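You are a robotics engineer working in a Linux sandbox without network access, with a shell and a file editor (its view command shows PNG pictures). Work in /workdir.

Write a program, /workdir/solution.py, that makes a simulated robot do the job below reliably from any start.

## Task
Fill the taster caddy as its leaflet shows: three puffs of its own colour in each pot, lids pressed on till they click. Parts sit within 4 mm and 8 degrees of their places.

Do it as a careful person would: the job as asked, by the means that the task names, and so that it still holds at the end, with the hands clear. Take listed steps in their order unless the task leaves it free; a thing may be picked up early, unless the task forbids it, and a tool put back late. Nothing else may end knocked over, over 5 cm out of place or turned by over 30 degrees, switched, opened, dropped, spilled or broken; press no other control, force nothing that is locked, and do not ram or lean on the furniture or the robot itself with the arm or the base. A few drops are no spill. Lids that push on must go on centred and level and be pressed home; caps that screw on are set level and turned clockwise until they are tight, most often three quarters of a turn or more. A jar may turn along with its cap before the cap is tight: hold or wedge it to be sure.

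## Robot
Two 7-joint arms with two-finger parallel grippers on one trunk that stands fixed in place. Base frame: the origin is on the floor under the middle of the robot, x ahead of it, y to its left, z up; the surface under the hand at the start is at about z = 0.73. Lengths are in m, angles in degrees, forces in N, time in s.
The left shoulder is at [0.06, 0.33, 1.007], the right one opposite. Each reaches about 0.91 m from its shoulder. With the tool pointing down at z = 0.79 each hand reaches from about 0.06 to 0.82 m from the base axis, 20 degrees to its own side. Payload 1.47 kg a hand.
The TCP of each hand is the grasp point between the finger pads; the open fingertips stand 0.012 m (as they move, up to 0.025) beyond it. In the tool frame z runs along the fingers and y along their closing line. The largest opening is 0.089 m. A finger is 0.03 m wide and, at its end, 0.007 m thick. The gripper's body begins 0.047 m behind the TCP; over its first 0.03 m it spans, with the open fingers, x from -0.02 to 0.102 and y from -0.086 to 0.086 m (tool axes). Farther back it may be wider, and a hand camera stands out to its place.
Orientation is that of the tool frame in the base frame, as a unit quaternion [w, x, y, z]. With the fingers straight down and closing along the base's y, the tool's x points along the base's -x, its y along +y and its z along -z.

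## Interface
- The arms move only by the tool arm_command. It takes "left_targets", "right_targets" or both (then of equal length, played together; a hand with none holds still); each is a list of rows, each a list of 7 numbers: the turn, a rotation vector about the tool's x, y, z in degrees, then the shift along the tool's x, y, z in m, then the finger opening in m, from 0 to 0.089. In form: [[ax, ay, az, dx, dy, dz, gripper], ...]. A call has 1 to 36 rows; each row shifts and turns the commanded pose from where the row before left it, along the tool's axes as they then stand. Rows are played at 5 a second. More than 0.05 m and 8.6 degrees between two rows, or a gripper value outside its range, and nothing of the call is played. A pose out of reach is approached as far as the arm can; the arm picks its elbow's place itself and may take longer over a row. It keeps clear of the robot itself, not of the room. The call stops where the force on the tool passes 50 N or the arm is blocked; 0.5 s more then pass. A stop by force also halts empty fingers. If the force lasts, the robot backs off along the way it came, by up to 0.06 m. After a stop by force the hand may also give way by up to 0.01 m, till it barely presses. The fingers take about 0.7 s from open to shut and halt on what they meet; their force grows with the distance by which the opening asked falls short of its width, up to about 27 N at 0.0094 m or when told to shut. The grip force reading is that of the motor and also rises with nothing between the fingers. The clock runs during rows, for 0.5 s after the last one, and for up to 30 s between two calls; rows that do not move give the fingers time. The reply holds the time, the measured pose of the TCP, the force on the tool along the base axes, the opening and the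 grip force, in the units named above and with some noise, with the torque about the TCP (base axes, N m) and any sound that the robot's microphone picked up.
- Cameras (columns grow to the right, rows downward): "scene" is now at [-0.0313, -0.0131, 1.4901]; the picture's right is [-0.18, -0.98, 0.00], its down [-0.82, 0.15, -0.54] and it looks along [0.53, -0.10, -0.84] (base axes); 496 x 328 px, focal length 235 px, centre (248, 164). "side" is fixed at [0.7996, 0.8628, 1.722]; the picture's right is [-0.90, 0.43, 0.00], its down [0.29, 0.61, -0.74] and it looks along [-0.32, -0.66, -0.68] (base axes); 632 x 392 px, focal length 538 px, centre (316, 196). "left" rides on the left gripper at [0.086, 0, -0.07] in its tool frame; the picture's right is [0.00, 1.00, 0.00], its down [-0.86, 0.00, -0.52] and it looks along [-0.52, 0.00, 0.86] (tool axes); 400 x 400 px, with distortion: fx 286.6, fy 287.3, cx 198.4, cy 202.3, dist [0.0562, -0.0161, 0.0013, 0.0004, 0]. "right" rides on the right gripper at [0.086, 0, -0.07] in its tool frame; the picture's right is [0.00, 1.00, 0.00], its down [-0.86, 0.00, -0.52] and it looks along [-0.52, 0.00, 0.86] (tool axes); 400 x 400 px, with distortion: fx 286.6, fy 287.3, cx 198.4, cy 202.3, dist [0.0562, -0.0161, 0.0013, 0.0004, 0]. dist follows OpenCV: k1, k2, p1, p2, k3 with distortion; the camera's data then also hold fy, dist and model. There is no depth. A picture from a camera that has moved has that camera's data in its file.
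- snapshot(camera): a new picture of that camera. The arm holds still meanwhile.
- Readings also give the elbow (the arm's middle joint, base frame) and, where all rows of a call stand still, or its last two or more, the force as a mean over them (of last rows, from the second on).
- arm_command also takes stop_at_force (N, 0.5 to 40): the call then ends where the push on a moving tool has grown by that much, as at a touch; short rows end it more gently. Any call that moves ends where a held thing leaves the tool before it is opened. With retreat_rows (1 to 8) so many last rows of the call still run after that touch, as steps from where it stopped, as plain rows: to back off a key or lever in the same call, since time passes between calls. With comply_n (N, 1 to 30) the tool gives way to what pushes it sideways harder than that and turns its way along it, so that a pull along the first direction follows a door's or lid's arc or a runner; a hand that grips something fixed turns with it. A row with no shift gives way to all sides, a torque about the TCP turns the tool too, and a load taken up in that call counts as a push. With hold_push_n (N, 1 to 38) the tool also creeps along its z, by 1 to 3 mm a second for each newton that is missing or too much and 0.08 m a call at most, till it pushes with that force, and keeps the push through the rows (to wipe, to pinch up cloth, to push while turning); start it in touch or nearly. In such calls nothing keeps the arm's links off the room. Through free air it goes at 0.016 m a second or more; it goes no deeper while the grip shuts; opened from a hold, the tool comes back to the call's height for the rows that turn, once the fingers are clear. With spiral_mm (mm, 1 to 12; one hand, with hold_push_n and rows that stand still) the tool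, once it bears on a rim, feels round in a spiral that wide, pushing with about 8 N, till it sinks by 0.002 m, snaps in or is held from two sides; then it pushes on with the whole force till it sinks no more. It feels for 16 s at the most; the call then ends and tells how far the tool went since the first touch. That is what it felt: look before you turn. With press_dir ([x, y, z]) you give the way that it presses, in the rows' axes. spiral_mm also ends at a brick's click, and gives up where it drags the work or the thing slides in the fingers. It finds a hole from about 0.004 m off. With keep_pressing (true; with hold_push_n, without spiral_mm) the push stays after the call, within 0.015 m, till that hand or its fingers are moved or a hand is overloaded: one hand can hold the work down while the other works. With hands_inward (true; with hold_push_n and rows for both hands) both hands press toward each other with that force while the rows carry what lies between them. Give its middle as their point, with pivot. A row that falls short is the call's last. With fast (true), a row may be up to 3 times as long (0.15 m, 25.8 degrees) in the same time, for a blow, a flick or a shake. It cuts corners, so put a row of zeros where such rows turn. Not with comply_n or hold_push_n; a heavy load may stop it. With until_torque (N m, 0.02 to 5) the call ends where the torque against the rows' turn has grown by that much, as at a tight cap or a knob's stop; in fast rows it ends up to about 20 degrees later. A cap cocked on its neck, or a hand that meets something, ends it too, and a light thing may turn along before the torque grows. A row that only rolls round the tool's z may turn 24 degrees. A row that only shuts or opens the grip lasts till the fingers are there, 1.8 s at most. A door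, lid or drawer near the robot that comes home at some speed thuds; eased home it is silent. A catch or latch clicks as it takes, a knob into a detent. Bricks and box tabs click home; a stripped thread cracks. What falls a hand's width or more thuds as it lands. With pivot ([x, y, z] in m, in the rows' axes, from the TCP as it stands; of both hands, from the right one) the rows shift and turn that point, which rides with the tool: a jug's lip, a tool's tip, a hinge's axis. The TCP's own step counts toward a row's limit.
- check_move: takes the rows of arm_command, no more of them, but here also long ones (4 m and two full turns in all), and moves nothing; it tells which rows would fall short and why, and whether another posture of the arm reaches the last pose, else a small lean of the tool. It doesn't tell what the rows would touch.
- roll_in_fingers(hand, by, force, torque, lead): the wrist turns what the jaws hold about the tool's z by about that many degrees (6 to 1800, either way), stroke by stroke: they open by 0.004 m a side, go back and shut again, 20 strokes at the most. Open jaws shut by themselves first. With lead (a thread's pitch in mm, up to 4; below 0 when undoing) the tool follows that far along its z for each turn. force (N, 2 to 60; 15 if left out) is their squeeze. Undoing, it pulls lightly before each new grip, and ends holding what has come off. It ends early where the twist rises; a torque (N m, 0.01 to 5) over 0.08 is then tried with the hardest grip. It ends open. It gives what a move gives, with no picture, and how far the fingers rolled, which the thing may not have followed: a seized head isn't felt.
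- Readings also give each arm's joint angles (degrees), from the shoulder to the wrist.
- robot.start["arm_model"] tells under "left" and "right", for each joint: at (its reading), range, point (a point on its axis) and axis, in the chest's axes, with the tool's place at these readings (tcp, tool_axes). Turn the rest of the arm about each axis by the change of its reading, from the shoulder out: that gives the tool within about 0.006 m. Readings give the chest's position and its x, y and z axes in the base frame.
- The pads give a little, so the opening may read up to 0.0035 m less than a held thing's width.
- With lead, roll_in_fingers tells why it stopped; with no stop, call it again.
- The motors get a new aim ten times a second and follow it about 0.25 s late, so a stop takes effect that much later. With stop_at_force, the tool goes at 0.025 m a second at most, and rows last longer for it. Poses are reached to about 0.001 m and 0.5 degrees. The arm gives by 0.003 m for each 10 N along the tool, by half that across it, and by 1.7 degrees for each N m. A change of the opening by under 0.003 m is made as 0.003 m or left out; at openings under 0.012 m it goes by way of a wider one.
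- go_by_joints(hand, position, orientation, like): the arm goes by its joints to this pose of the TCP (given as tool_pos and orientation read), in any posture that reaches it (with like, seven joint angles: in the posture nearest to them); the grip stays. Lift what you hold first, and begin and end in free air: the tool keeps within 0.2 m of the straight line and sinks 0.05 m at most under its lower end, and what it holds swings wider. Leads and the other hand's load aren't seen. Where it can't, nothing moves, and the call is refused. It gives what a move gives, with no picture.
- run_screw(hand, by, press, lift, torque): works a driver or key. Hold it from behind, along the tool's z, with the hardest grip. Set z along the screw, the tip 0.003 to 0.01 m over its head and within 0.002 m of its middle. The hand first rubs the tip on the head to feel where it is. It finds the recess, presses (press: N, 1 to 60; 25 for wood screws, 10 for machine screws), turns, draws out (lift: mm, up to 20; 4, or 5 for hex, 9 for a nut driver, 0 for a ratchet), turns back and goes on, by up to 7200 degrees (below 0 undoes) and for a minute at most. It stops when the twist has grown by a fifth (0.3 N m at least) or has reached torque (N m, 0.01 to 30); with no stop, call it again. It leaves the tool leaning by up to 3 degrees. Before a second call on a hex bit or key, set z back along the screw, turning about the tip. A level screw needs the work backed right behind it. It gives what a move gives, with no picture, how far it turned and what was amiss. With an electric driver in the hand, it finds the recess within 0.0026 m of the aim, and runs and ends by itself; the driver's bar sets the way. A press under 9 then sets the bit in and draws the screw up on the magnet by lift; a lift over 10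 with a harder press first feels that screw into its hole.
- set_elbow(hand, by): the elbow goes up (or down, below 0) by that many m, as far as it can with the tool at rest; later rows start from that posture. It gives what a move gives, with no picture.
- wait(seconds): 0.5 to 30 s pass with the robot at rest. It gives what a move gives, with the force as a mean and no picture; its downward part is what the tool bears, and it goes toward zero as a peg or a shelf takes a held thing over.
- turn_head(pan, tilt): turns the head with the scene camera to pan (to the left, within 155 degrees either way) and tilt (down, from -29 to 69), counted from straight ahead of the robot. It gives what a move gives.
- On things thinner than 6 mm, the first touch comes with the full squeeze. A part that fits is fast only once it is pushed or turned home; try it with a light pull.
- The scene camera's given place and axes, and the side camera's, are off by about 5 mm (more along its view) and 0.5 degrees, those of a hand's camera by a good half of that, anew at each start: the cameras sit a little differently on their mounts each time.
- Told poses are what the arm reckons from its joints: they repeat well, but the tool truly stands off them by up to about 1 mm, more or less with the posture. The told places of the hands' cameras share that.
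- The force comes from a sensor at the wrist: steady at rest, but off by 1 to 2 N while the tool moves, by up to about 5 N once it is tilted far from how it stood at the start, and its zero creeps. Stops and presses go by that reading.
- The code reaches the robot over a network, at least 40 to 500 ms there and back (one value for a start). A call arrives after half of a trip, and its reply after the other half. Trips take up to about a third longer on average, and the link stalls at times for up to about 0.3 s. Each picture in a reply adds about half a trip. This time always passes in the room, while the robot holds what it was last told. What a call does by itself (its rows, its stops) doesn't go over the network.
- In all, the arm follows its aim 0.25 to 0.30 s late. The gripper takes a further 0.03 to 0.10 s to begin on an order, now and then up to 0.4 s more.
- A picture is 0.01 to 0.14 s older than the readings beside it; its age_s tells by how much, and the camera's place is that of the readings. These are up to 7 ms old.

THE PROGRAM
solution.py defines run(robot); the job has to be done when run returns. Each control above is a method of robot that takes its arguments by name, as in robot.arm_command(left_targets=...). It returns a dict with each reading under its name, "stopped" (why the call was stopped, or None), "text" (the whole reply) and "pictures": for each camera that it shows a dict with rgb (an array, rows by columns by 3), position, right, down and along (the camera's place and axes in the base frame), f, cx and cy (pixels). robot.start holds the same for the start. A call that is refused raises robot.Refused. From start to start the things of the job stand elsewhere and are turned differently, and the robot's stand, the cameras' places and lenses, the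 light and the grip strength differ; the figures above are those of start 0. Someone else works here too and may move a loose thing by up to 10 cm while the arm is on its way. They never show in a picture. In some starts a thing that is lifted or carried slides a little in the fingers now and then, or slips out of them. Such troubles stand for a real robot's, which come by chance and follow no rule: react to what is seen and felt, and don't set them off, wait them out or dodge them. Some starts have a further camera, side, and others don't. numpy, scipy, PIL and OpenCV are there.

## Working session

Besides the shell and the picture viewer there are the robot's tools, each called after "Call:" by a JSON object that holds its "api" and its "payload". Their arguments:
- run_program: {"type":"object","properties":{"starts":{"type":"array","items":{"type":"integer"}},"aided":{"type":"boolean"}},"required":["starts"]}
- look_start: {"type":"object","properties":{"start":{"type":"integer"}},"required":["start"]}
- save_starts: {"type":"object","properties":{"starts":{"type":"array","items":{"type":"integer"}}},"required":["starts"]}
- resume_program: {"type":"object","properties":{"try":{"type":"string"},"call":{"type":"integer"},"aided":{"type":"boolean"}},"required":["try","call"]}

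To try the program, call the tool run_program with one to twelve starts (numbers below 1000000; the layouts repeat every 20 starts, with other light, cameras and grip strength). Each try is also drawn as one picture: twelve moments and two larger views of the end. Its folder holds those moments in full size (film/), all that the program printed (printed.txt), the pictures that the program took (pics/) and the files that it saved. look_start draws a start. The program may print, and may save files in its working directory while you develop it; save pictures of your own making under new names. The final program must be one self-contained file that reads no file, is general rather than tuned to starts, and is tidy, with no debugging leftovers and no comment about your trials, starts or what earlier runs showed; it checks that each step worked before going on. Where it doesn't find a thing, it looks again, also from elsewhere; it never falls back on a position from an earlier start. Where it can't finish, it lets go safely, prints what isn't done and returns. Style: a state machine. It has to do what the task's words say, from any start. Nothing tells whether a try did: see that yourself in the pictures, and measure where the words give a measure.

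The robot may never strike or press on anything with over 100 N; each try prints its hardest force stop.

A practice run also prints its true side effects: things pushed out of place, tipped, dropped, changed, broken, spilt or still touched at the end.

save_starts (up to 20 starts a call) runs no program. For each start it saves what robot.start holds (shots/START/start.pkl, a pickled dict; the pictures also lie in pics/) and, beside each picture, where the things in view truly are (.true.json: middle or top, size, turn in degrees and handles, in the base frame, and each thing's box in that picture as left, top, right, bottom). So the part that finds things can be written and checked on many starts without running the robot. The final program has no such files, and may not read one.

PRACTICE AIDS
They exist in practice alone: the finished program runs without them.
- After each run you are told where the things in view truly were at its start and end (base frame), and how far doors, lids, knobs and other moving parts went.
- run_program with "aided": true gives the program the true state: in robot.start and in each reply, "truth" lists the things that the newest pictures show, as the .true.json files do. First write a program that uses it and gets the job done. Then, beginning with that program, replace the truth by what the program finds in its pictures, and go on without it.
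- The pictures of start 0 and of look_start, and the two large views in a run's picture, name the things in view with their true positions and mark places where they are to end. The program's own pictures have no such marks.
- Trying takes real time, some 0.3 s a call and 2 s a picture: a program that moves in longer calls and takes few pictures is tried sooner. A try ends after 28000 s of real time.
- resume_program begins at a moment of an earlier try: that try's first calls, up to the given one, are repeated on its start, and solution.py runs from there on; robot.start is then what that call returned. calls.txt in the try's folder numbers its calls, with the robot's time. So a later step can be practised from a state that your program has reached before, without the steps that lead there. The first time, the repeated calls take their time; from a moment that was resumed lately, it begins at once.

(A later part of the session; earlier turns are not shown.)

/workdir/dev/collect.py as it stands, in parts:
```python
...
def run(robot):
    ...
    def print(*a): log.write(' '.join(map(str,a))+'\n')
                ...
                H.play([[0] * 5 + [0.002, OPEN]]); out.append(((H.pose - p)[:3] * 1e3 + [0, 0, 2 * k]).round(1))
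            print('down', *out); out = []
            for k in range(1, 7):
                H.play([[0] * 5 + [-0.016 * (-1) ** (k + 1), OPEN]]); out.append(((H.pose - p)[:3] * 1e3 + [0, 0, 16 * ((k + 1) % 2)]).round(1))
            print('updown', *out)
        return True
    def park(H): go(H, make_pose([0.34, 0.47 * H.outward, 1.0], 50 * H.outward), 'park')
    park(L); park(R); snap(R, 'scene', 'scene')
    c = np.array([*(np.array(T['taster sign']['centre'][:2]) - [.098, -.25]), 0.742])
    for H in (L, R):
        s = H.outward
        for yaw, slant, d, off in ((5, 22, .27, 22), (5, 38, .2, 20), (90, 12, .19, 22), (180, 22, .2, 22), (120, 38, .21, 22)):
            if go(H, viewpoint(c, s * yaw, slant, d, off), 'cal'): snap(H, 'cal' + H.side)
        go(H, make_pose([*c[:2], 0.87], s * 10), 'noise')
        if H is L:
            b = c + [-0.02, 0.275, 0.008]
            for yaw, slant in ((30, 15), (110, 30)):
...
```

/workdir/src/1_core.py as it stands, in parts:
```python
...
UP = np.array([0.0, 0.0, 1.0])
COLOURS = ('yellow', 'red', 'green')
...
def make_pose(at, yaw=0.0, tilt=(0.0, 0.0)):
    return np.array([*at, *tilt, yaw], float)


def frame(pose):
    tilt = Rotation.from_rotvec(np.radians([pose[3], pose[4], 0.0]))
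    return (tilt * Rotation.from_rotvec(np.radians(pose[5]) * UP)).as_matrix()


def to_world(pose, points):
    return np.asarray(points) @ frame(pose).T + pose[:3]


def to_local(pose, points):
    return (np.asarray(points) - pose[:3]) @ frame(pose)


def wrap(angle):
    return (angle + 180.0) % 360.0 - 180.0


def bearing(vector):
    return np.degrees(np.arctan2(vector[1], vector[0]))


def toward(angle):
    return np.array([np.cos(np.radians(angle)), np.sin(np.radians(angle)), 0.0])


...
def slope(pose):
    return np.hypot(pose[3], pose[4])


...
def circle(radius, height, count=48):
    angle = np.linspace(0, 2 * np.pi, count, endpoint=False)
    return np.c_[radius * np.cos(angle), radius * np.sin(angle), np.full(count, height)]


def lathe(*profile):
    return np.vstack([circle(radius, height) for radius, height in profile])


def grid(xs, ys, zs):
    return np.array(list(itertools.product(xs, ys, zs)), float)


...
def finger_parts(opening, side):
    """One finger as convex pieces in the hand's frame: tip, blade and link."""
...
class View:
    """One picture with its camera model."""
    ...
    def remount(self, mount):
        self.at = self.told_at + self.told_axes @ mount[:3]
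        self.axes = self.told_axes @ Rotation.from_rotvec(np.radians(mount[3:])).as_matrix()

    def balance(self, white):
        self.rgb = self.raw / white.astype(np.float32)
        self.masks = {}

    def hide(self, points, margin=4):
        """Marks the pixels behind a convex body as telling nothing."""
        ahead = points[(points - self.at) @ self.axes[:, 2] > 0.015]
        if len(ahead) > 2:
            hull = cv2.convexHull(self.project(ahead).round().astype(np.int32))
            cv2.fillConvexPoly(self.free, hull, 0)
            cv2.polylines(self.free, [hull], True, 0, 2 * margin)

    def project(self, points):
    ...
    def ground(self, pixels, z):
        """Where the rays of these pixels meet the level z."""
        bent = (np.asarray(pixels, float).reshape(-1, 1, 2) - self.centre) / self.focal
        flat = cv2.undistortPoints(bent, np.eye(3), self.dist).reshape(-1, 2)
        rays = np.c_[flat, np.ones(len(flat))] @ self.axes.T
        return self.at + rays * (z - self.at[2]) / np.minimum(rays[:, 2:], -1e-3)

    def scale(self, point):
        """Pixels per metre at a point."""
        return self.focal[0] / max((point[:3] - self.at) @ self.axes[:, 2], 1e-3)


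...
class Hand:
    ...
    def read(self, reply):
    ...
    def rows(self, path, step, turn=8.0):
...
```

View /tmp/v/a.png

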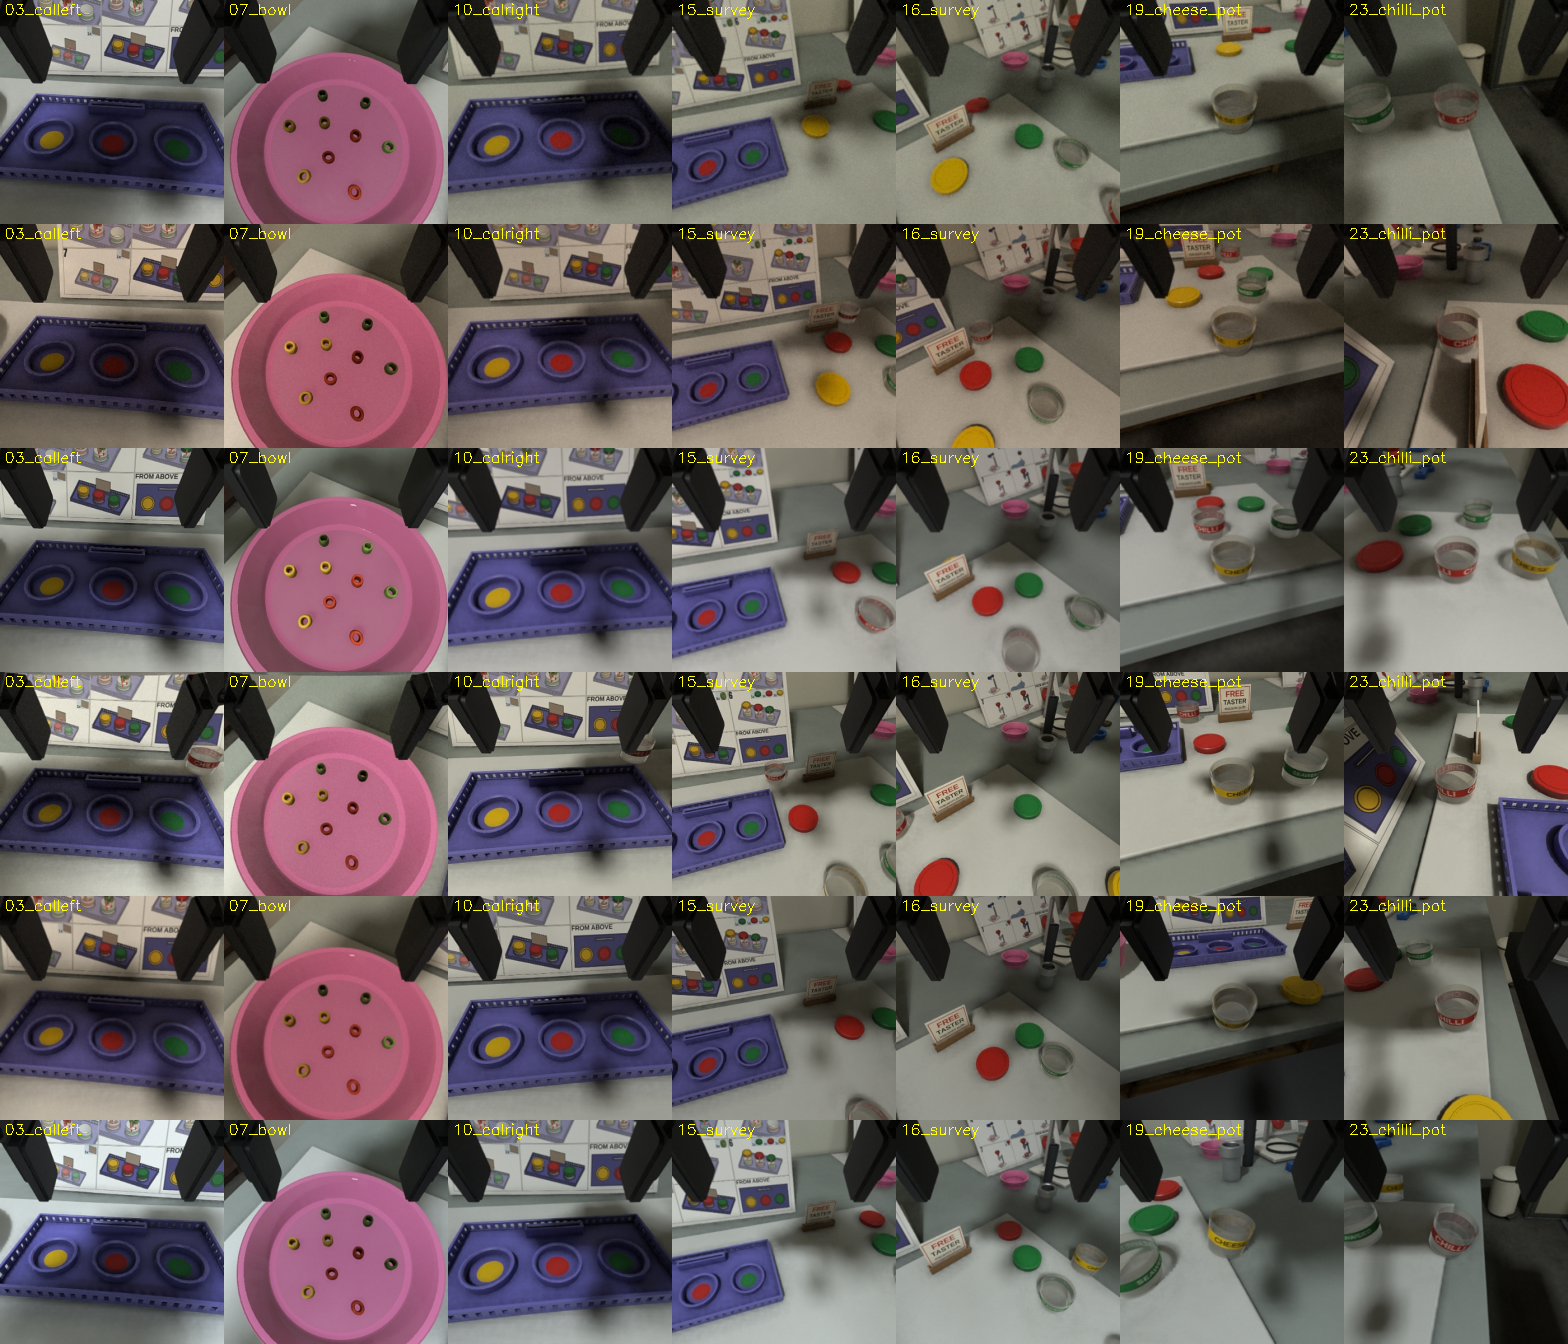

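```bash
cd /workdir; cat > dev/data.py <<'E'
import sys, glob, pickle, numpy as np, cv2, os
src = ''.join(open(f).read() for f in sorted(glob.glob('/workdir/src/*.py')))
exec(compile(src, 'src', 'exec'))
np.set_printoptions(suppress=True, linewidth=170)
def white_of(rgb):
    top = rgb.max(-1); pale = (top - rgb.min(-1) < 0.3 * top) & (top < 250)
    pale &= top > np.percentile(top[pale], 50)
    w = np.median(rgb[pale] / rgb[pale].mean(-1, keepdims=True), 0)
    return w
def load(f, mount=np.zeros(6), white=np.ones(3)):
    r = pickle.load(open(f, 'rb')); cam = list(r['pictures'])[0]
    v = View(r['pictures'][cam], mount, white)
    if cam != 'scene':
        for side in (1, -1):
            for piece in finger_parts(r['width'], side): v.hide(to_world(r['pose'], piece))
    v.r, v.name = r, f
    return v
def truth(run):
    T = {}
    for f in sorted(glob.glob(run + '/*.pkl')):
        for t in pickle.load(open(f, 'rb')).get('truth') or []:
            T[t['name'] if 'puff' not in t['name'] else (t['name'], round(t['centre'][0], 2), round(t['centre'][1], 2))] = t
    return T
RUNS = sorted(glob.glob('/workdir/runs/009_*'), key=lambda s: int(s.split('start')[-1]))
def tile(ims, cols, out):
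    h = max(i.shape[0] for i in ims); w = max(i.shape[1] for i in ims)
    ims = [cv2.copyMakeBorder(i, 0, h - i.shape[0], 0, w - i.shape[1], 0) for i in ims]
    while len(ims) % cols: ims.append(np.zeros_like(ims[0]))
    cv2.imwrite(out, np.vstack([np.hstack(ims[i:i + cols]) for i in range(0, len(ims), cols)])[..., ::-1])
E
cat > /tmp/t1.py <<'E'
exec(open('/workdir/dev/data.py').read())
S={}
def add(k,v,P):
    uv=v.project(P); ok=(uv>2).all(1)&(uv<397).all(1); uv=uv[ok].round().astype(int)
    uv=uv[v.free[uv[:,1],uv[:,0]]>0]
    if len(uv): S.setdefault(k,[]).append(np.median(cv2.GaussianBlur(v.rgb,(0,0),.8)[uv[:,1],uv[:,0]],0))
for run in RUNS:
    T=truth(run); c=np.array([*(np.array(T['taster sign']['centre'][:2])-[.098,-.25]),.7423])
    W={}
    for side in ('left','right'):
        ws=np.array([white_of(load(f).raw) for f in sorted(glob.glob(run+f'/*cal{side}.pkl'))]); W[side]=np.median(ws,0)
    ws2=np.array([white_of(load(f).raw) for f in sorted(glob.glob(run+'/*pot*.pkl'))])
    print(run[-7:],W['left'].round(2),W['right'].round(2),ws.std(0).round(3),np.median(ws2,0).round(2),ws2.std(0).round(3), white_of(load(run+'/01_scene.pkl').raw).round(2))
    for f in sorted(glob.glob(run+'/*.pkl'))[1:]:
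        v=load(f); v.balance(W[v.r['side']])
        if 'cal' in f:
            for k,n in enumerate(COLOURS): add('dot '+n,v,circle(.005,0)+c+[0,.076*(1-k),0])
            for dy in(-.038,.038): add('caddy',v,circle(.004,0)+c+[.01,dy,0])
        if 'bowl' in f:
            for k,t in T.items():
                if 'puff' in k[0]: add(k[0],v,circle(.0055,.007)+t['centre']); add('bowl',v,circle(.017,-.008)+t['centre'])
        for k,t in T.items():
            if isinstance(k,str) and f.endswith(k.replace(' ','_')+'.pkl') and t['tilt']<5:
                p=np.array(t['centre']); b=bearing(v.at-p)
                if 'lid' in k: add(k,v,circle(.012,.005)+p); add(k+' side',v,np.array([p+.0285*toward(b+a) for a in range(-30,31,10)]))
                elif 'pot' in k:
                    add(k,v,np.array([p+.0245*toward(b+a)+UP*.0065 for a in range(-50,51,5)])); add(k+' inner',v,np.array([p-.024*toward(b+a)+UP*.002 for a in range(-40,41,5)]))
                else: add('holder',v,grid([-.006],np.linspace(-.03,.03,7),[-.029])+p)
for k in sorted(S):
    a=np.array(S[k],np.float32); h=cv2.cvtColor(a[None],cv2.COLOR_RGB2HSV)[0]; h[:,0]=(h[:,0]+90)%360-90
    print(f'{k:20s}',len(a),'H',np.percentile(h[:,0],[1,10,50,90,99]).round(),'S',np.percentile(h[:,1],[1,10,50,90,99]).round(2),'V',np.percentile(h[:,2],[1,10,50,99]).round())
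E
python3 /tmp/t1.py
```

```text
_start1 [1.   1.02 0.98] [1.04 1.03 0.93] [0.004 0.002 0.004] [1.04 1.04 0.92] [0.003 0.003 0.003] [1.11 1.02 0.88]
_start3 [1.09 1.01 0.9 ] [1.1  1.01 0.89] [0.003 0.001 0.003] [1.1  1.01 0.89] [0.004 0.002 0.005] [1.07 1.02 0.91]
_start5 [1.01 1.02 0.97] [1.01 1.01 0.97] [0.002 0.001 0.002] [1.02 1.01 0.97] [0.002 0.003 0.002] [0.99 1.03 0.98]
_start6 [1.02 1.02 0.95] [1.03 1.02 0.94] [0.002 0.001 0.002] [1.03 1.03 0.94] [0.001 0.004 0.003] [1.04 1.01 0.95]
_start7 [1.07 1.01 0.92] [1.02 1.02 0.96] [0.002 0.001 0.002] [1.02 1.03 0.96] [0.002 0.002 0.004] [1.07 1.02 0.91]
start14 [0.97 1.02 1.01] [0.98 1.02 1.  ] [0.002 0.001 0.002] [0.99 1.02 0.99] [0.001 0.003 0.002] [1.   1.03 0.99]
start16 [1.06 1.02 0.92] [1.04 1.01 0.95] [0.002 0.001 0.002] [1.05 1.01 0.94] [0.002 0.002 0.002] [1.04 1.02 0.94]
start17 [1.02 1.01 0.97] [1.   1.01 0.99] [0.003 0.002 0.003] [1.   1.01 0.99] [0.003 0.004 0.002] [1.04 1.01 0.96]
start19 [1.06 1.01 0.93] [1.05 1.01 0.94] [0.002 0.001 0.002] [1.05 1.01 0.94] [0.001 0.002 0.002] [1.06 1.02 0.93]
start33 [1.01 1.   0.98] [1.02 1.01 0.97] [0.002 0.001 0.002] [1.02 1.02 0.97] [0.004 0.002 0.005] [1.04 1.01 0.95]
bowl                 180 H [-30. -29. -28. -27. -26.] S [0.39 0.4  0.42 0.44 0.44] V [144. 149. 159. 213.]
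caddy                199 H [239. 242. 243. 247. 256.] S [0.18 0.26 0.43 0.45 0.46] V [ 32.  48. 115. 203.]
cheese pot           24 H [38. 40. 44. 48. 50.] S [0.09 0.21 0.63 0.83 0.92] V [ 71.  84. 107. 141.]
cheese pot inner     24 H [32. 33. 37. 40. 49.] S [0.09 0.1  0.18 0.27 0.29] V [ 73.  77.  86. 110.]
cheese puff          60 H [-27. -16.  29.  40.  42.] S [0.38 0.4  0.58 0.68 0.77] V [ 82. 115. 146. 217.]
chilli pot           21 H [ 3.  5.  9. 18. 30.] S [0.07 0.12 0.35 0.5  0.63] V [ 79.  86. 105. 132.]
chilli pot inner     21 H [ 5.  7.  9. 12. 14.] S [0.12 0.14 0.2  0.25 0.27] V [ 72.  76.  90. 119.]
chilli puff          60 H [-29. -23.   3.  11.  12.] S [0.43 0.45 0.64 0.76 0.86] V [ 71.  94. 131. 197.]
dot green            98 H [121. 132. 135. 137. 138.] S [0.33 0.51 0.6  0.64 0.65] V [ 25.  43.  84. 124.]
dot red              100 H [-1. -1.  2.  4.  5.] S [0.53 0.54 0.73 0.81 0.84] V [ 45.  55. 127. 174.]
dot yellow           98 H [41. 43. 45. 47. 47.] S [0.57 0.6  0.82 0.89 0.92] V [ 60.  82. 157. 224.]
green pot lid        30 H [120. 125. 130. 134. 135.] S [0.5  0.58 0.63 0.67 0.69] V [ 40.  44.  68. 107.]
green pot lid side   30 H [104. 117. 130. 133. 135.] S [0.03 0.15 0.51 0.56 0.64] V [ 57.  60.  80. 110.]
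holder               20 H [29. 30. 30. 32. 32.] S [0.09 0.23 0.48 0.51 0.56] V [ 55.  57.  84. 115.]
red pot lid          24 H [2. 3. 4. 5. 5.] S [0.78 0.79 0.82 0.86 0.87] V [ 63.  69. 100. 163.]
red pot lid side     24 H [-1.  2.  2.  3. 19.] S [0.05 0.24 0.7  0.73 0.79] V [ 79.  87. 110. 159.]
seaweed pot          30 H [ 43.  55. 107. 124. 127.] S [0.04 0.06 0.17 0.34 0.4 ] V [ 66.  80.  89. 121.]
seaweed pot inner    30 H [ 74.  80.  98. 108. 115.] S [0.04 0.06 0.09 0.12 0.14] V [ 66.  68.  82. 106.]
seaweed puff         60 H [-29. -28.  14.  57.  74.] S [0.28 0.3  0.37 0.44 0.52] V [ 54.  70. 110. 185.]
yellow pot lid       17 H [45. 45. 46. 48. 48.] S [0.88 0.92 0.95 0.96 0.98] V [ 73.  80.  96. 199.]
yellow pot lid side  17 H [21. 38. 45. 47. 47.] S [0.04 0.15 0.81 0.84 0.87] V [ 85.  93. 113. 200.]
```

```bash
cd /workdir; cat > src/2_vision.py <<'E'


# ---------------------------------------------------------------- seeing colours

HUES = {'yellow': (34, 64, 0.30), 'red': (-15, 22, 0.30), 'green': (66, 170, 0.17),
        'purple': (215, 280, 0.16), 'pink': (-48, -18, 0.22), 'wood': (21, 38, 0.30)}
TINTS = {'yellow': (0.5, 0.5, -1), 'red': (1, -0.5, -0.5), 'green': (-0.5, 1, -0.5),
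         'purple': (-0.5, -0.5, 1), 'wood': (1, 0, -1), 'pink': (1, -1, 0)}


def white_point(view):
    """The camera's colour cast, from the brighter of the pale pixels."""
    top = view.raw.max(-1)
    pale = (top - view.raw.min(-1) < 0.3 * top) & (top < 250)
    if pale.sum() < 500:
        return np.ones(3)
    pixels = view.raw[pale & (top >= np.median(top[pale]))]
    return np.median(pixels / pixels.mean(-1, keepdims=True), 0)


def colour_mask(view, colour):
    """For each pixel, from 0 to 1, how surely it has this colour."""
    if colour not in view.masks:
        hue, saturation, value = cv2.split(cv2.cvtColor(cv2.GaussianBlur(view.rgb, (0, 0), 0.9), cv2.COLOR_RGB2HSV))
        low, high, least = HUES[colour]
        inside = (high - low) / 2 - np.abs(wrap(hue - (low + high) / 2))
        strength = saturation * value / (value + 8)
        view.masks[colour] = (np.clip(inside / 4 + 0.5, 0, 1) * np.clip(2 * strength / least - 1.5, 0, 1)).astype('f4')
    return view.masks[colour]


def tint(view, colour):
    """A mix of the channels that is zero on anything grey and keeps its edges in place under blur."""
    if ('tint', colour) not in view.masks:
        view.masks['tint', colour] = cv2.GaussianBlur(view.rgb @ np.float32(TINTS[colour]), (0, 0), 0.7)
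    return view.masks['tint', colour]


def sample(image, pixels):
    flat = np.asarray(pixels, np.float32).reshape(-1, 2)
    padded = np.vstack([flat, np.zeros((-len(flat) % 256 + 256, 2), np.float32)]).reshape(-1, 256, 2)
    values = cv2.remap(image, padded, None, cv2.INTER_LINEAR, borderValue=0)
    return values.ravel()[:len(flat)].reshape(np.shape(pixels)[:-1])


# ---------------------------------------------------------------- shapes

WELLS = {'yellow': 0.076, 'red': 0.0, 'green': -0.076}
CADDY_FLOOR = 0.7423
POT = lathe((0.0255, 0.018), (0.022, -0.018))
LID = lathe((0.0285, 0.005), (0.0285, -0.005))
PUFF = lathe((0.0062, 0.008), (0.0076, 0.004), (0.0076, -0.004), (0.0062, -0.008))
BAND = ((0.0248, 0.0085, 1), (0.0236, -0.0037, -1))
DOT = circle(0.014, 0.0)


def silhouette(body):
    """The outline of a convex body: its points, their tangents and their outward directions."""
    def outline(pose, view):
        pixels = view.project(to_world(pose, body)).astype(np.float32)
        order = cv2.convexHull(pixels, returnPoints=False).ravel()
        order = np.r_[order, order[0]]
        length = np.r_[0, np.cumsum(np.linalg.norm(np.diff(pixels[order], axis=0), axis=1) + 1e-6)]
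        marks = np.linspace(0, length[-1], int(np.clip(length[-1] / 2, 16, 90)), endpoint=False)
        piece = np.searchsorted(length, marks, 'right') - 1
        along = body[order[piece + 1]] - body[order[piece]]
        points = body[order[piece]] + along * ((marks - length[piece]) / np.diff(length)[piece])[:, None]
        return points, along, points - body.mean(0)
    return outline


def band_edges(pose, view):
    """The upper and lower edge of a pot's label, where the camera sees it from outside."""
    eye, ring = to_local(pose, view.at), circle(1.0, 0.0, 90)
    ring = ring[(ring - 0.1 * UP) @ eye - 0.024 > 0.16 * np.linalg.norm(eye)]
    points = np.vstack([ring * radius + height * UP for radius, height, _ in BAND])
    return points, np.cross(points, UP), np.repeat([way * UP for _, _, way in BAND], len(ring), 0)


class Feature:
    """An outline with a colour on its inner side."""

    def __init__(self, outline, colour, mix=None):
        self.outline, self.colour, self.mix = outline, colour, mix or colour

    def strength(self, view, pixels):
        """For profiles across the outline, in half pixels: how much each spot looks like it."""
        level, mask = sample(tint(view, self.mix), pixels), sample(colour_mask(view, self.colour), pixels)
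        fall = level[:, 4:-8] - level[:, 8:-4]
        inner = np.maximum(mask[:, 3:-9], mask[:, 1:-11])
        return fall * inner * (level[:, 12:] < 0.6 * level[:, 2:-10])

    def match(self, pose, view, reach):
        """Looks for the outline up to `reach` pixels off. Gives points, normals, places found and the count in view."""
        points, along, outward = self.outline(pose, view)
        if not len(points):
            return points, np.zeros((0, 2)), np.zeros((0, 2)), 0
        pixels, ahead, beside = (view.project(to_world(pose, points + 1e-4 * d / np.linalg.norm(d, axis=1)[:, None] * on))
                                 for d, on in ((along, 0), (along, 1), (outward, 1)))
        normals = (ahead - pixels)[:, ::-1] * [1, -1]
        normals *= np.sign(((beside - pixels) * normals).sum(1))[:, None] / (np.linalg.norm(normals, axis=1)[:, None] + 1e-9)
        offsets = np.arange(-int(2 * reach) - 6, int(2 * reach) + 7) / 2
        profiles = pixels[:, None] + offsets[:, None] * normals[:, None]
        free = sample(view.free, profiles)
        free = (free[:, 2:-10] > 0.99) & (free[:, 10:-2] > 0.99)
        strength, offsets = self.strength(view, profiles) * free, offsets[6:-6]
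        best = np.argmax(strength * (1 - 0.5 * (offsets / reach) ** 2), 1)
        peak = strength[np.arange(len(best)), best]
        weights = np.clip(strength - 0.5 * peak[:, None], 0, None) * (np.abs(offsets - offsets[best][:, None]) <= 2)
        shift = (weights * offsets).sum(1) / (weights.sum(1) + 1e-9)
        seen = free[:, len(offsets) // 2]
        found = seen & (peak > max(2.5, 0.2 * np.percentile(peak, 85)))
        return points[found], normals[found], (pixels + shift[:, None] * normals)[found], seen.sum()


class Fit:
    """Fits a pose to the outlines in some views; with `remount`, the camera's place on the hand too.

    `spread` tells how far each number of the pose may lie from the guess. Afterwards `support` holds,
    for each view, the share of the visible outline that was found, and `count` how many points that is.
    """

    def __init__(self, features, views, guess, spread, reach=0.008, remount=False):
        self.features, self.views, self.remount = features, views, remount
        self.guess = np.r_[guess, np.zeros(6 * remount)]
        self.spread = np.r_[spread, [0.003] * 3 * remount, [0.4] * 3 * remount]
        self.state = self.guess.copy()
        for shrink in (1, 1, 0.6, 0.4, 0.25, 0, 0):
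            reaches = [max(2.5, shrink * reach * view.scale(self.state)) for view in views]
            self.matches = [(index, feature.match(self.state[:6], view, reaches[index]))
                            for index, view in enumerate(views) for feature in features]
            for _ in range(3):
                self.improve(np.mean(reaches) / 4)
        self.pose, self.mount = self.state[:6], self.state[6:]
        self.count, visible = np.zeros(len(views)), np.zeros(len(views))
        for (index, match), miss in zip(self.matches, self.misses(self.state)):
            self.count[index] += (np.abs(miss) < 1.2).sum()
            visible[index] += match[3]
        self.support = self.count / np.maximum(visible, 8)

    def misses(self, state):
        if self.remount:
            for view in self.views:
                view.remount(state[6:])
        axes = frame(state)
        return [((self.views[index].project(points @ axes.T + state[:3]) - found) * normals).sum(1)
                for index, (points, normals, found, _) in self.matches]

    def improve(self, tolerance):
        miss = np.concatenate(self.misses(self.state))
        nudges = np.diag(self.spread * 1e-3)
        slopes = np.array([np.concatenate(self.misses(self.state + nudge)) - miss for nudge in nudges]).T * 1e3
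        weight = 1 / (1 + (miss / tolerance) ** 2) ** 2
        normal = slopes.T @ (slopes * weight[:, None]) + np.eye(len(self.state))
        pull = slopes.T @ (miss * weight) + (self.state - self.guess) / self.spread
        self.state = self.state - np.linalg.solve(normal, pull) * self.spread


DOTS = [Feature(silhouette(DOT + [0, y, 0]), colour) for colour, y in WELLS.items()]
E
cat >> dev/data.py <<'E'
def draw(v, feats, pose, centre, half=45, zoom=4, gain=None, fit=None):
    c = v.project(np.array(centre[:3])); x0, y0 = (c - half).round().astype(int)
    M = np.float32([[zoom, 0, (-x0 + .5) * zoom - .5], [0, zoom, (-y0 + .5) * zoom - .5]])
    im = cv2.warpAffine(v.rgb * (0.55 + 0.45 * v.free[..., None]), M, (2 * half * zoom,) * 2, flags=cv2.INTER_CUBIC)
    im = np.clip(im * (gain or 220 / max(np.percentile(im, 98), 40)), 0, 255).astype(np.uint8)
    for f in feats:
        pts = f.outline(pose, v)[0]
        if not len(pts): continue
        for q in v.project(to_world(pose, pts)) @ M[:, :2].T + M[:, 2]: cv2.circle(im, tuple(int(round(a)) for a in q), 1, (0, 255, 255), -1)
        for q in f.match(pose, v, 2.5)[2] @ M[:, :2].T + M[:, 2]: cv2.circle(im, tuple(int(round(a)) for a in q), 1, (255, 0, 255), -1)
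    return im[::-1, ::-1].copy()
def label(im, text):
    cv2.putText(im, text, (3, 12), 0, 0.42, (0, 0, 0), 3); cv2.putText(im, text, (3, 12), 0, 0.42, (255, 255, 0), 1); return im
def calib(run):
    p = run + '/cal.npz'
    return dict(np.load(p))
def loadc(f):
    C = calib(os.path.dirname(f)); v = load(f); s = v.r['side']
    v.remount(C[s]); v.balance(C[s + 'w']); return v
E
cat > /tmp/t2.py <<'E'
exec(open('/workdir/dev/data.py').read())
import time
for run in RUNS:
    T=truth(run); c=np.array([*(np.array(T['taster sign']['centre'][:2])-[.098,-.25]),.7423]); C={}
    for side in ('left','right'):
        vs=[load(f) for f in sorted(glob.glob(run+f'/*cal{side}.pkl'))]
        w=white_point(vs[0]); [v.balance(w) for v in vs]; t=time.time()
        F=Fit(DOTS,vs,make_pose(c+[.003,-.003,0]),[.02,.02,.0007,.1,.1,5],0.01,True)
        C[side]=F.mount; C[side+'w']=w; C[side+'c']=F.pose
        print(run[-7:],side[0],((F.pose[:3]-c)*1e3).round(1),F.pose[5].round(2),(F.mount[:3]*1e3).round(1),F.mount[3:].round(2),F.support.round(2),np.concatenate(F.misses(F.state)).std().round(2),round(time.time()-t,1))
    np.savez(run+'/cal.npz',**C)
E
python3 /tmp/t2.py
```

```text
_start1 l [ 0.3 -0.3  0.3] -0.12 [-0.2  3.  -2.4] [-0.06 -0.08 -0.16] [1. 1. 1. 1. 1.] 0.15 0.4
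_start1 r [-0.1  0.1  0.2] 0.16 [ 1.8 -2.9 -0.5] [-0.18 -0.01  0.22] [1.   0.99 1.   1.   0.99] 0.25 0.4
_start3 l [-0.3  0.1  0.1] -0.04 [ 1.7 -0.1 -0.5] [-0.13 -0.1   0.14] [1. 1. 1. 1. 1.] 0.21 0.4
_start3 r [-0.1  0.1  0.3] 0.22 [ 1.7 -4.   0.6] [-0.19  0.35 -0.29] [1. 1. 1. 1. 1.] 0.24 0.3
_start5 l [ 0.2 -0.2  0.1] -0.24 [ 0.4  0.7 -1.8] [-0.08  0.08  0.22] [1. 1. 1. 1. 1.] 0.13 0.3
_start5 r [ 0.2 -0.1 -0.1] 0.2 [ 0.7  1.8 -1.9] [-0.22  0.19  0.06] [1. 1. 1. 1. 1.] 0.26 0.3
_start6 l [ 0.9 -0.3  0.1] 0.25 [-3.2  3.2 -8. ] [-0.64 -0.13  0.05] [1. 1. 1. 1. 1.] 0.19 0.3
_start6 r [ 0.5 -0.1  0.2] 0.25 [-1.9  0.5 -4.9] [ 0.28  0.39 -0.23] [1. 1. 1. 1. 1.] 0.15 0.3
_start7 l [-0.4 -1.   0.5] -0.01 [-1.   2.8 -4.3] [-0.38 -0.1  -0.34] [1. 1. 1. 1. 1.] 0.23 0.3
_start7 r [-0.8  0.1 -0.2] 0.11 [ 1.6  2.3 -1. ] [-0.14 -0.1   0.25] [1. 1. 1. 1. 1.] 0.16 0.3
start14 l [ 0.5 -0.3 -0.2] -0.19 [ 2.1 -0.1 -5.4] [-0.35  0.12  0.05] [1. 1. 1. 1. 1.] 0.15 0.3
start14 r [-0.1 -0.1  0.4] -0.09 [-3.2  3.   6.8] [0.09 0.03 0.06] [1. 1. 1. 1. 1.] 0.19 0.3
start16 l [-0.6 -0.1 -0.6] -0.09 [-2.7 -0.6 -6.8] [ 0.07  0.36 -0.03] [1. 1. 1. 1. 1.] 0.22 0.3
start16 r [-0.4 -0.5  0.1] -0.03 [ 3.  -1.5  3.2] [-0.11 -0.11  0.11] [1. 1. 1. 1. 1.] 0.2 0.3
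start17 l [ 0.  -1.2  0. ] -0.12 [-1.2  0.3  3.4] [-0.07  0.03 -0.11] [1. 1. 1. 1. 1.] 0.2 0.3
start17 r [ 0.4 -0.4 -0.4] 0.19 [-1.2  0.6  1.2] [-0.03  0.22 -0.27] [1. 1. 1. 1. 1.] 0.23 0.3
start19 l [-0.3 -0.3 -0.1] -0.19 [-0.5  1.2  0.8] [0.2  0.3  0.19] [1. 1. 1. 1. 1.] 0.15 0.3
start19 r [-0.  -0.1 -0.6] 0.17 [ 4.1 -0.6  1.6] [ 0.   -0.14 -0.16] [1. 1. 1. 1. 1.] 0.19 0.3
start33 l [-0.6  0.1 -0.2] -0.07 [ 2.2 -0.  -0.4] [-0.16  0.06  0.03] [1. 1. 1. 1. 1.] 0.19 0.3
start33 r [ 0.1 -0.2  0.3] -0.29 [-0.5  0.1  7.2] [-0.22 -0.15  0.11] [1. 1. 1. 1. 1.] 0.19 0.3
```

```bash
cd /workdir; cat > /tmp/t3.py <<'E'
exec(open('/workdir/dev/data.py').read())
rng=np.random.default_rng(0); ims=[]; E={}
NAMES={'cheese pot':'yellow','chilli pot':'red','seaweed pot':'green','yellow pot lid':'yellow','red pot lid':'red','green pot lid':'green'}
for run in RUNS:
    T=truth(run)
    for n,col in NAMES.items():
        vs=[loadc(f) for f in sorted(glob.glob(run+'/*_'+n.replace(' ','_')+'.pkl'))]
        t=T[n]; p=np.array(t['centre'])
        ft=[Feature(silhouette(LID) if 'lid' in n else band_edges,col)]
        g=make_pose([*(p[:2]+rng.normal(0,.003,2)),.743 if 'lid' in n else .756])
        F=Fit(ft,vs,g,[.02,.02,.004,12,12,.01],.010)
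        e=(F.pose[:3]-p)*1e3; E.setdefault(n,[]).append(np.r_[e,slope(F.pose)-t['tilt']])
        bad=np.abs(e).max()>1.6 or abs(slope(F.pose)-t['tilt'])>3 or F.support.min()<.6
        if bad: print(run[-7:],n,e.round(1),'tilt',slope(F.pose).round(1),t['tilt'],F.support.round(2),F.count)
        if bad and len(ims)<20: ims+=[label(draw(v,ft,F.pose,p,55,3),run[-7:]+' '+n) for v in vs[:2]]
for n,e in E.items(): print(n,np.mean(e,0).round(2),np.std(e,0).round(2))
tile(ims,5,'/tmp/v/a.png')
E
python3 /tmp/t3.py
```

```text
_start5 yellow pot lid [ 0.7 -0.5 -0.4] tilt 13.3 13 [0.   0.87 0.86] [ 0. 78. 77.]
start19 yellow pot lid [ 1.2 -0.   0.7] tilt 8.2 15 [0.84 0.4  0.49] [76. 36. 44.]
start19 red pot lid [ 0.2 -0.4 -1. ] tilt 15.1 14 [0.14 0.82 0.8 ] [13. 74. 72.]
cheese pot [0.02 0.07 0.13 0.79] [0.48 0.24 0.35 0.83]
chilli pot [-0.06 -0.03  0.22  0.73] [0.36 0.23 0.32 0.54]
seaweed pot [-0.18  0.1   0.35  0.83] [0.33 0.22 0.3  0.24]
yellow pot lid [ 0.25 -0.49 -0.37 -0.11] [0.57 0.22 0.5  2.36]
red pot lid [ 0.16 -0.41 -0.29  0.86] [0.31 0.18 0.37 0.48]
green pot lid [ 0.09 -0.48 -0.41  1.34] [0.34 0.21 0.28 0.35]
```

View /tmp/v/a.png

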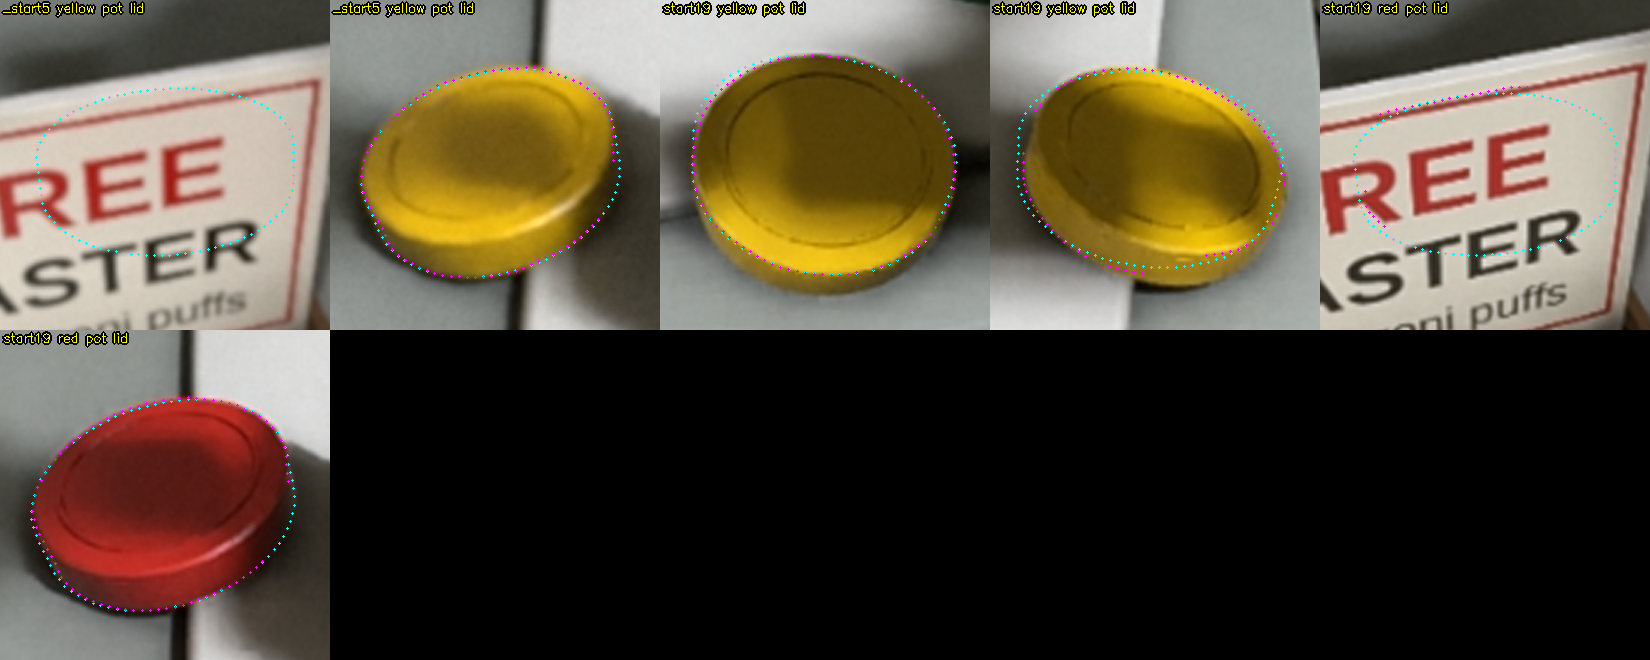

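```bash
cd /workdir; python3 - <<'E'
s=open('src/2_vision.py').read()
s=s.replace("""        fall = level[:, 4:-8] - level[:, 8:-4]
        inner = np.maximum(mask[:, 3:-9], mask[:, 1:-11])
        return fall * inner * (level[:, 12:] < 0.6 * level[:, 2:-10])
""","""        purity = level / (sample(tint(view, 'grey'), pixels) + 10)
        fall = level[:, 4:-8] - level[:, 8:-4]
        inner = np.maximum(mask[:, 3:-9], mask[:, 1:-11])
        return fall * inner * (purity[:, 12:] < 0.55 * purity[:, 1:-11])
""")
s=s.replace("'pink': (1, -1, 0)}","'pink': (1, -1, 0), 'grey': (1 / 3, 1 / 3, 1 / 3)}")
s=s.replace("0.2 * np.percentile(peak, 85)","0.12 * np.percentile(peak, 85)")
s=s.replace("[0.003] * 3 * remount","[0.003, 0.003, 0.005] * remount")
open('src/2_vision.py','w').write(s)
E
python3 /tmp/t2.py >/dev/null; python3 /tmp/t3.py
cat > /tmp/t4.py <<'E'
exec(open('/workdir/dev/data.py').read())
from scipy.optimize import least_squares
def shapefit(items, make, x0, z):
    # items: (views, colour, mix, pose); alternate: match, then solve the shape and the xy of each
    x=np.array(x0,float)
    for it in range(3):
        obs=[]
        for vs,col,mix,p in items:
            ft=Feature(silhouette(make(x)),col,mix); F=Fit([ft],vs,make_pose([*p[:2],z]),[.01,.01,.0003,.01,.01,.01],.004)
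            for i,(pts,n,f,_) in F.matches:
                if F.support[i]>.6: obs.append((vs[i],F.pose,n,f))
        def res(x):
            b=make(x); return np.concatenate([(v.project(to_world(P,b))@n.T).max(0)-(f*n).sum(1) for v,P,n,f in obs])
        r=least_squares(res,x,x_scale=.001,loss='cauchy',f_scale=.5); x=r.x; print((x*1e3).round(2),np.median(np.abs(r.fun)).round(3),len(obs))
items=[];pf=[]
for run in RUNS[::2]:
    T=truth(run)
    for col in COLOURS:
        t=T[col+' pot lid']
        if t['tilt']<2: items.append(([loadc(f) for f in sorted(glob.glob(run+f'/*_{col}_pot_lid.pkl'))],col,col,t['centre']))
    vs=[loadc(f) for f in sorted(glob.glob(run+'/*bowl.pkl'))]
    for k,t in T.items():
        if 'puff' in k[0]: pf.append((vs,{'che':'yellow','chi':'red','sea':'green'}[k[0][:3]],'yellow',t['centre']))
shapefit(items,lambda x:lathe((x[0],x[3]),(x[1],x[3]-.0015),(x[2],x[4])),[.0275,.0285,.0285,.005,-.005],.743)
shapefit(pf,lambda x:lathe((x[0],.008),(x[1],.005),(x[2],0),(x[1],-.005),(x[3],-.008)),[.006,.0072,.0076,.006],.750)
ims=[]
for vs,col,mix,p in pf[::2]:
    ft=[Feature(silhouette(PUFF),col,mix)]; F=Fit(ft,vs,make_pose([*p[:2],.75]),[.01,.01,.0003,.01,.01,.01],.004)
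    ims.append(label(draw(vs[1],ft,F.pose,p,20,4),str(F.support.round(1))))
tile(ims,8,'/tmp/v/a.png')
E
python3 /tmp/t4.py
```

```text
_start5 yellow pot lid [ 0.7 -0.4 -0.3] tilt 13.3 13 [0.   0.89 0.87] [ 0. 80. 78.]
start19 red pot lid [ 0.2 -0.4 -1.1] tilt 15.1 14 [0.14 0.87 0.83] [13. 78. 75.]
cheese pot [0.01 0.07 0.13 0.79] [0.48 0.24 0.35 0.82]
chilli pot [-0.06 -0.03  0.23  0.75] [0.38 0.22 0.34 0.49]
seaweed pot [-0.19  0.1   0.34  0.84] [0.33 0.21 0.3  0.23]
yellow pot lid [ 0.1  -0.48 -0.6   0.52] [0.49 0.25 0.49 0.83]
red pot lid [ 0.16 -0.42 -0.3   0.87] [0.3  0.18 0.37 0.48]
green pot lid [ 0.09 -0.48 -0.41  1.35] [0.34 0.21 0.27 0.35]
[27.41 28.38 27.97  5.2  -5.82] 0.231 33
[27.42 28.38 27.84  5.23 -5.93] 0.21 33
[27.46 28.39 27.79  5.24 -5.92] 0.208 33
[5.9  6.98 7.16 4.96] 0.366 61
[5.84 6.81 7.05 5.02] 0.31 77
[5.82 6.72 7.03 5.17] 0.295 81
```

View /tmp/v/a.png

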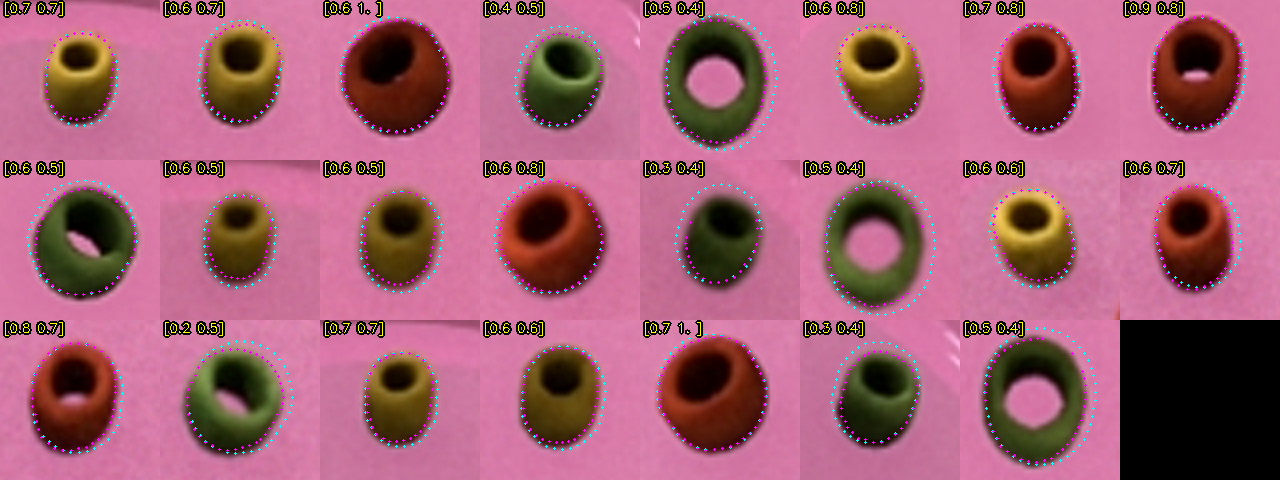

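```bash
cd /workdir; python3 - <<'E'
s=open('src/2_vision.py').read()
s=s.replace("LID = lathe((0.0285, 0.005), (0.0285, -0.005))","LID = lathe((0.0274, 0.0053), (0.0284, 0.0038), (0.0282, -0.0055))")
s=s.replace("PUFF = lathe((0.0062, 0.008), (0.0076, 0.004), (0.0076, -0.004), (0.0062, -0.008))","PUFF = lathe((0.0056, 0.008), (0.0068, 0.005), (0.0071, 0.0), (0.0068, -0.005), (0.0054, -0.008))")
s=s.replace('''class Feature:
''','''def caddy_edges(pose, view):
    """The caddy's outline: on each side the rim, or the foot where the camera sees the wall from outside."""
    eye, sides = to_local(pose, view.at), []
    for out, rim, span in ((toward(0), CADDY_SIZE[1], (-0.115, 0.115)), (toward(180), -CADDY_SIZE[0], (-0.115, 0.115)),
                           (toward(90), CADDY_SIZE[2], (-0.064, 0.04)), (toward(270), CADDY_SIZE[2], (-0.04, 0.064))):
        edges = [(rim - inset, height) for inset, height in CADDY_WALL]
        reach, height = max(edges, key=lambda edge: (edge[0] - eye @ out) / (eye[2] - edge[1]))
        along = np.cross(UP, out)
        sides += [(out * reach + along * s + UP * height, along, out - UP * (eye @ out - reach) / eye[2])
                  for s in np.arange(*span, 0.005)]
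    return tuple(np.array(column) for column in zip(*sides))


def sign_border(pose, view):
    """The red frame on the face of the sign that the camera sees."""
    face = np.copysign(0.0015, to_local(pose, view.at)[0])
    across, upward = np.linspace(-0.028, 0.028, 20), np.linspace(-0.012, 0.028, 15)
    points = np.vstack([grid([face], across, [0.0318, -0.0155]), grid([face], [0.0318, -0.0318], upward)])
    along = np.repeat([[0, 1, 0], [0, 0, 1]], [40, 30], 0)
    return points, along, points


class Feature:
''')
s=s.replace('''class Fit:
''','''class Line(Feature):
    """A thin coloured line on a pale ground."""

    def strength(self, view, pixels):
        level = sample(tint(view, self.mix), pixels)
        return level[:, 6:-6] - np.maximum(level[:, :-12], level[:, 12:])


class Fit:
''')
s=s.replace("DOT = circle(0.014, 0.0)\n","DOT = circle(0.014, 0.0)\nCADDY_SIZE = (-0.050, 0.074, 0.125)\nCADDY_WALL = ((0.0, 0.0147), (0.002, -0.0043))\nHOLDER = grid((-0.006, 0.006), (-0.039, 0.039), (-0.035, -0.023))\n")
open('src/2_vision.py','w').write(s)
E
cat > /tmp/t5.py <<'E'
exec(open('/workdir/dev/data.py').read())
ims=[]; rows={}
ft=Feature(caddy_edges,'purple')
for run in RUNS:
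    C=calib(run)
    for f in sorted(glob.glob(run+'/*_cal*.pkl')):
        v=loadc(f); P=C[v.r['side']+'c']; pts,n,fd,_=ft.match(P,v,8); eye=to_local(P,v.at)
        for p,q in zip(pts,fd):
            k=0 if p[0]>.07 else 1 if p[0]<-.045 else 2 if p[1]>0 else 3; out=toward([0,180,90,270][k])
            g=to_local(P,v.ground(q,P[2])[0]); t=(g-eye)@out/eye[2]
            rows.setdefault(k,[]).append((t,g@out))
for k in range(4):
    a=np.array(rows[k]); 
    print(k,[(round(t,1),round(1e3*np.median(a[m,1]),1)) for t in np.arange(-.6,1.3,.1) for m in [np.abs(a[:,0]-t)<.03] if m.sum()>20])
    for nm,m in(('in',a[:,0]>.05),('out',a[:,0]<-.2)):
        if m.sum()>50:
            w=np.ones(m.sum())
            for _ in range(6): c=np.polyfit(a[m,0],a[m,1],1,w=w); w=1/(1+((np.polyval(c,a[m,0])-a[m,1])/.0004)**2)
            print('   ',nm,'height',round(c[0]*1e3,2),'reach',round(c[1]*1e3,2),m.sum())
run=RUNS[3]; C=calib(run)
for f in sorted(glob.glob(run+'/*_calright.pkl'))[1:3]:
    v=loadc(f); ims.append(draw(v,[ft],C['rightc'],C['rightc']+[0.0,-.04,0,0,0,0],100,2))
for run in RUNS:
    T=truth(run); p=np.array(T['taster sign']['centre']); vs=[loadc(f) for f in sorted(glob.glob(run+'/*sign.pkl'))]
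    B,H=Line(sign_border,'red'),Feature(silhouette(HOLDER),'wood')
    F=Fit([B],vs[:1],make_pose(p+[.002,-.002,0]),[.01,.01,.0005,.5,2,10],.006); G=Fit([H],vs,make_pose(p+[.002,-.002,0]),[.01,.01,.0005,.01,.01,10],.006)
    print(run[-7:],((F.pose[:3]-p)*1e3).round(1),F.pose[3:].round(1),F.support.round(2),'|',((G.pose[:3]-p)*1e3).round(1),G.pose[3:].round(1),G.support.round(2))
    if run in RUNS[:2]: ims.append(draw(vs[0],[B,H],F.pose,p,66,3))
tile(ims,4,'/tmp/v/a.png')
E
python3 /tmp/t5.py | sed 's/np.float64//g'
```

```text
0 [((-0.0), (74.2)), ((0.1), (75.7)), ((0.4), (80.4)), ((0.5), (81.4)), ((0.7), (85.0)), ((0.8), (85.6))]
    in height 14.81 reach 74.29 3031
1 [((-0.5), (51.4)), ((-0.4), (51.3)), ((-0.2), (50.2)), ((0.3), (54.5)), ((0.4), (56.5)), ((0.5), (56.7)), ((0.6), (58.7)), ((0.7), (60.9)), ((0.8), (62.0))]
    in height 15.09 reach 50.05 2564
    out height -4.6 reach 49.3 1557
2 [((0.5), (132.5)), ((0.6), (133.8)), ((0.7), (135.7)), ((0.8), (137.0)), ((0.9), (139.2)), ((1.0), (140.0))]
    in height 15.13 reach 125.09 1252
3 [((0.5), (132.5)), ((0.6), (134.0)), ((0.7), (136.0)), ((0.8), (137.0)), ((1.0), (140.1))]
    in height 15.36 reach 124.93 1257
_start1 [0.8 0.1 0.3] [-0.2  1.8 -0.2] [1.] | [-0.6  0.4  0.4] [0.  0.  0.1] [0.51 0.57]
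_start3 [0.5 0.2 0.2] [-0.1  1.6  0.1] [1.] | [-1.   0.3  0.3] [-0.   0.   0.1] [0.54 0.58]
_start5 [ 1.  -0.1  0.1] [-0.2  1.8  0. ] [1.] | [-0.4 -0.1  0.4] [-0.   0.   0.2] [0.54 0.57]
_start6 [ 1.1 -0.3  0.2] [-0.2  1.8  0.1] [1.] | [-0.3  0.2  0. ] [-0.   0.   0.2] [0.5  0.59]
_start7 [ 0.2  0.1 -0.1] [-0.1  1.6  0.3] [1.] | [-1.5  0.7  0.1] [-0.   0.   0.1] [0.5 0.6]
start14 [ 0.9 -0.1  0.3] [-0.1  1.9 -0.3] [1.] | [-0.9  0.5  0.8] [-0.   0.  -0.1] [0.51 0.62]
start16 [ 0.4 -0.2  0.2] [-0.3  1.8 -0.3] [1.] | [-1.5  0.4  0.3] [-0.   0.  -0.3] [0.5  0.62]
start17 [ 0.8 -0.3 -0. ] [-0.1  1.5  0.2] [1.] | [-0.2 -0.3 -0. ] [-0.  0.  0.] [0.54 0.63]
start19 [-0.1  0.  -0.2] [-0.   1.5  0.3] [1.] | [-1.5  0.6 -0.2] [-0.  0.  0.] [0.5  0.61]
start33 [ 0.5 -0.4  0.2] [-0.1  1.7 -0.5] [1.] | [-0.9 -0.2  0.2] [-0.   0.  -0.3] [0.52 0.62]
```

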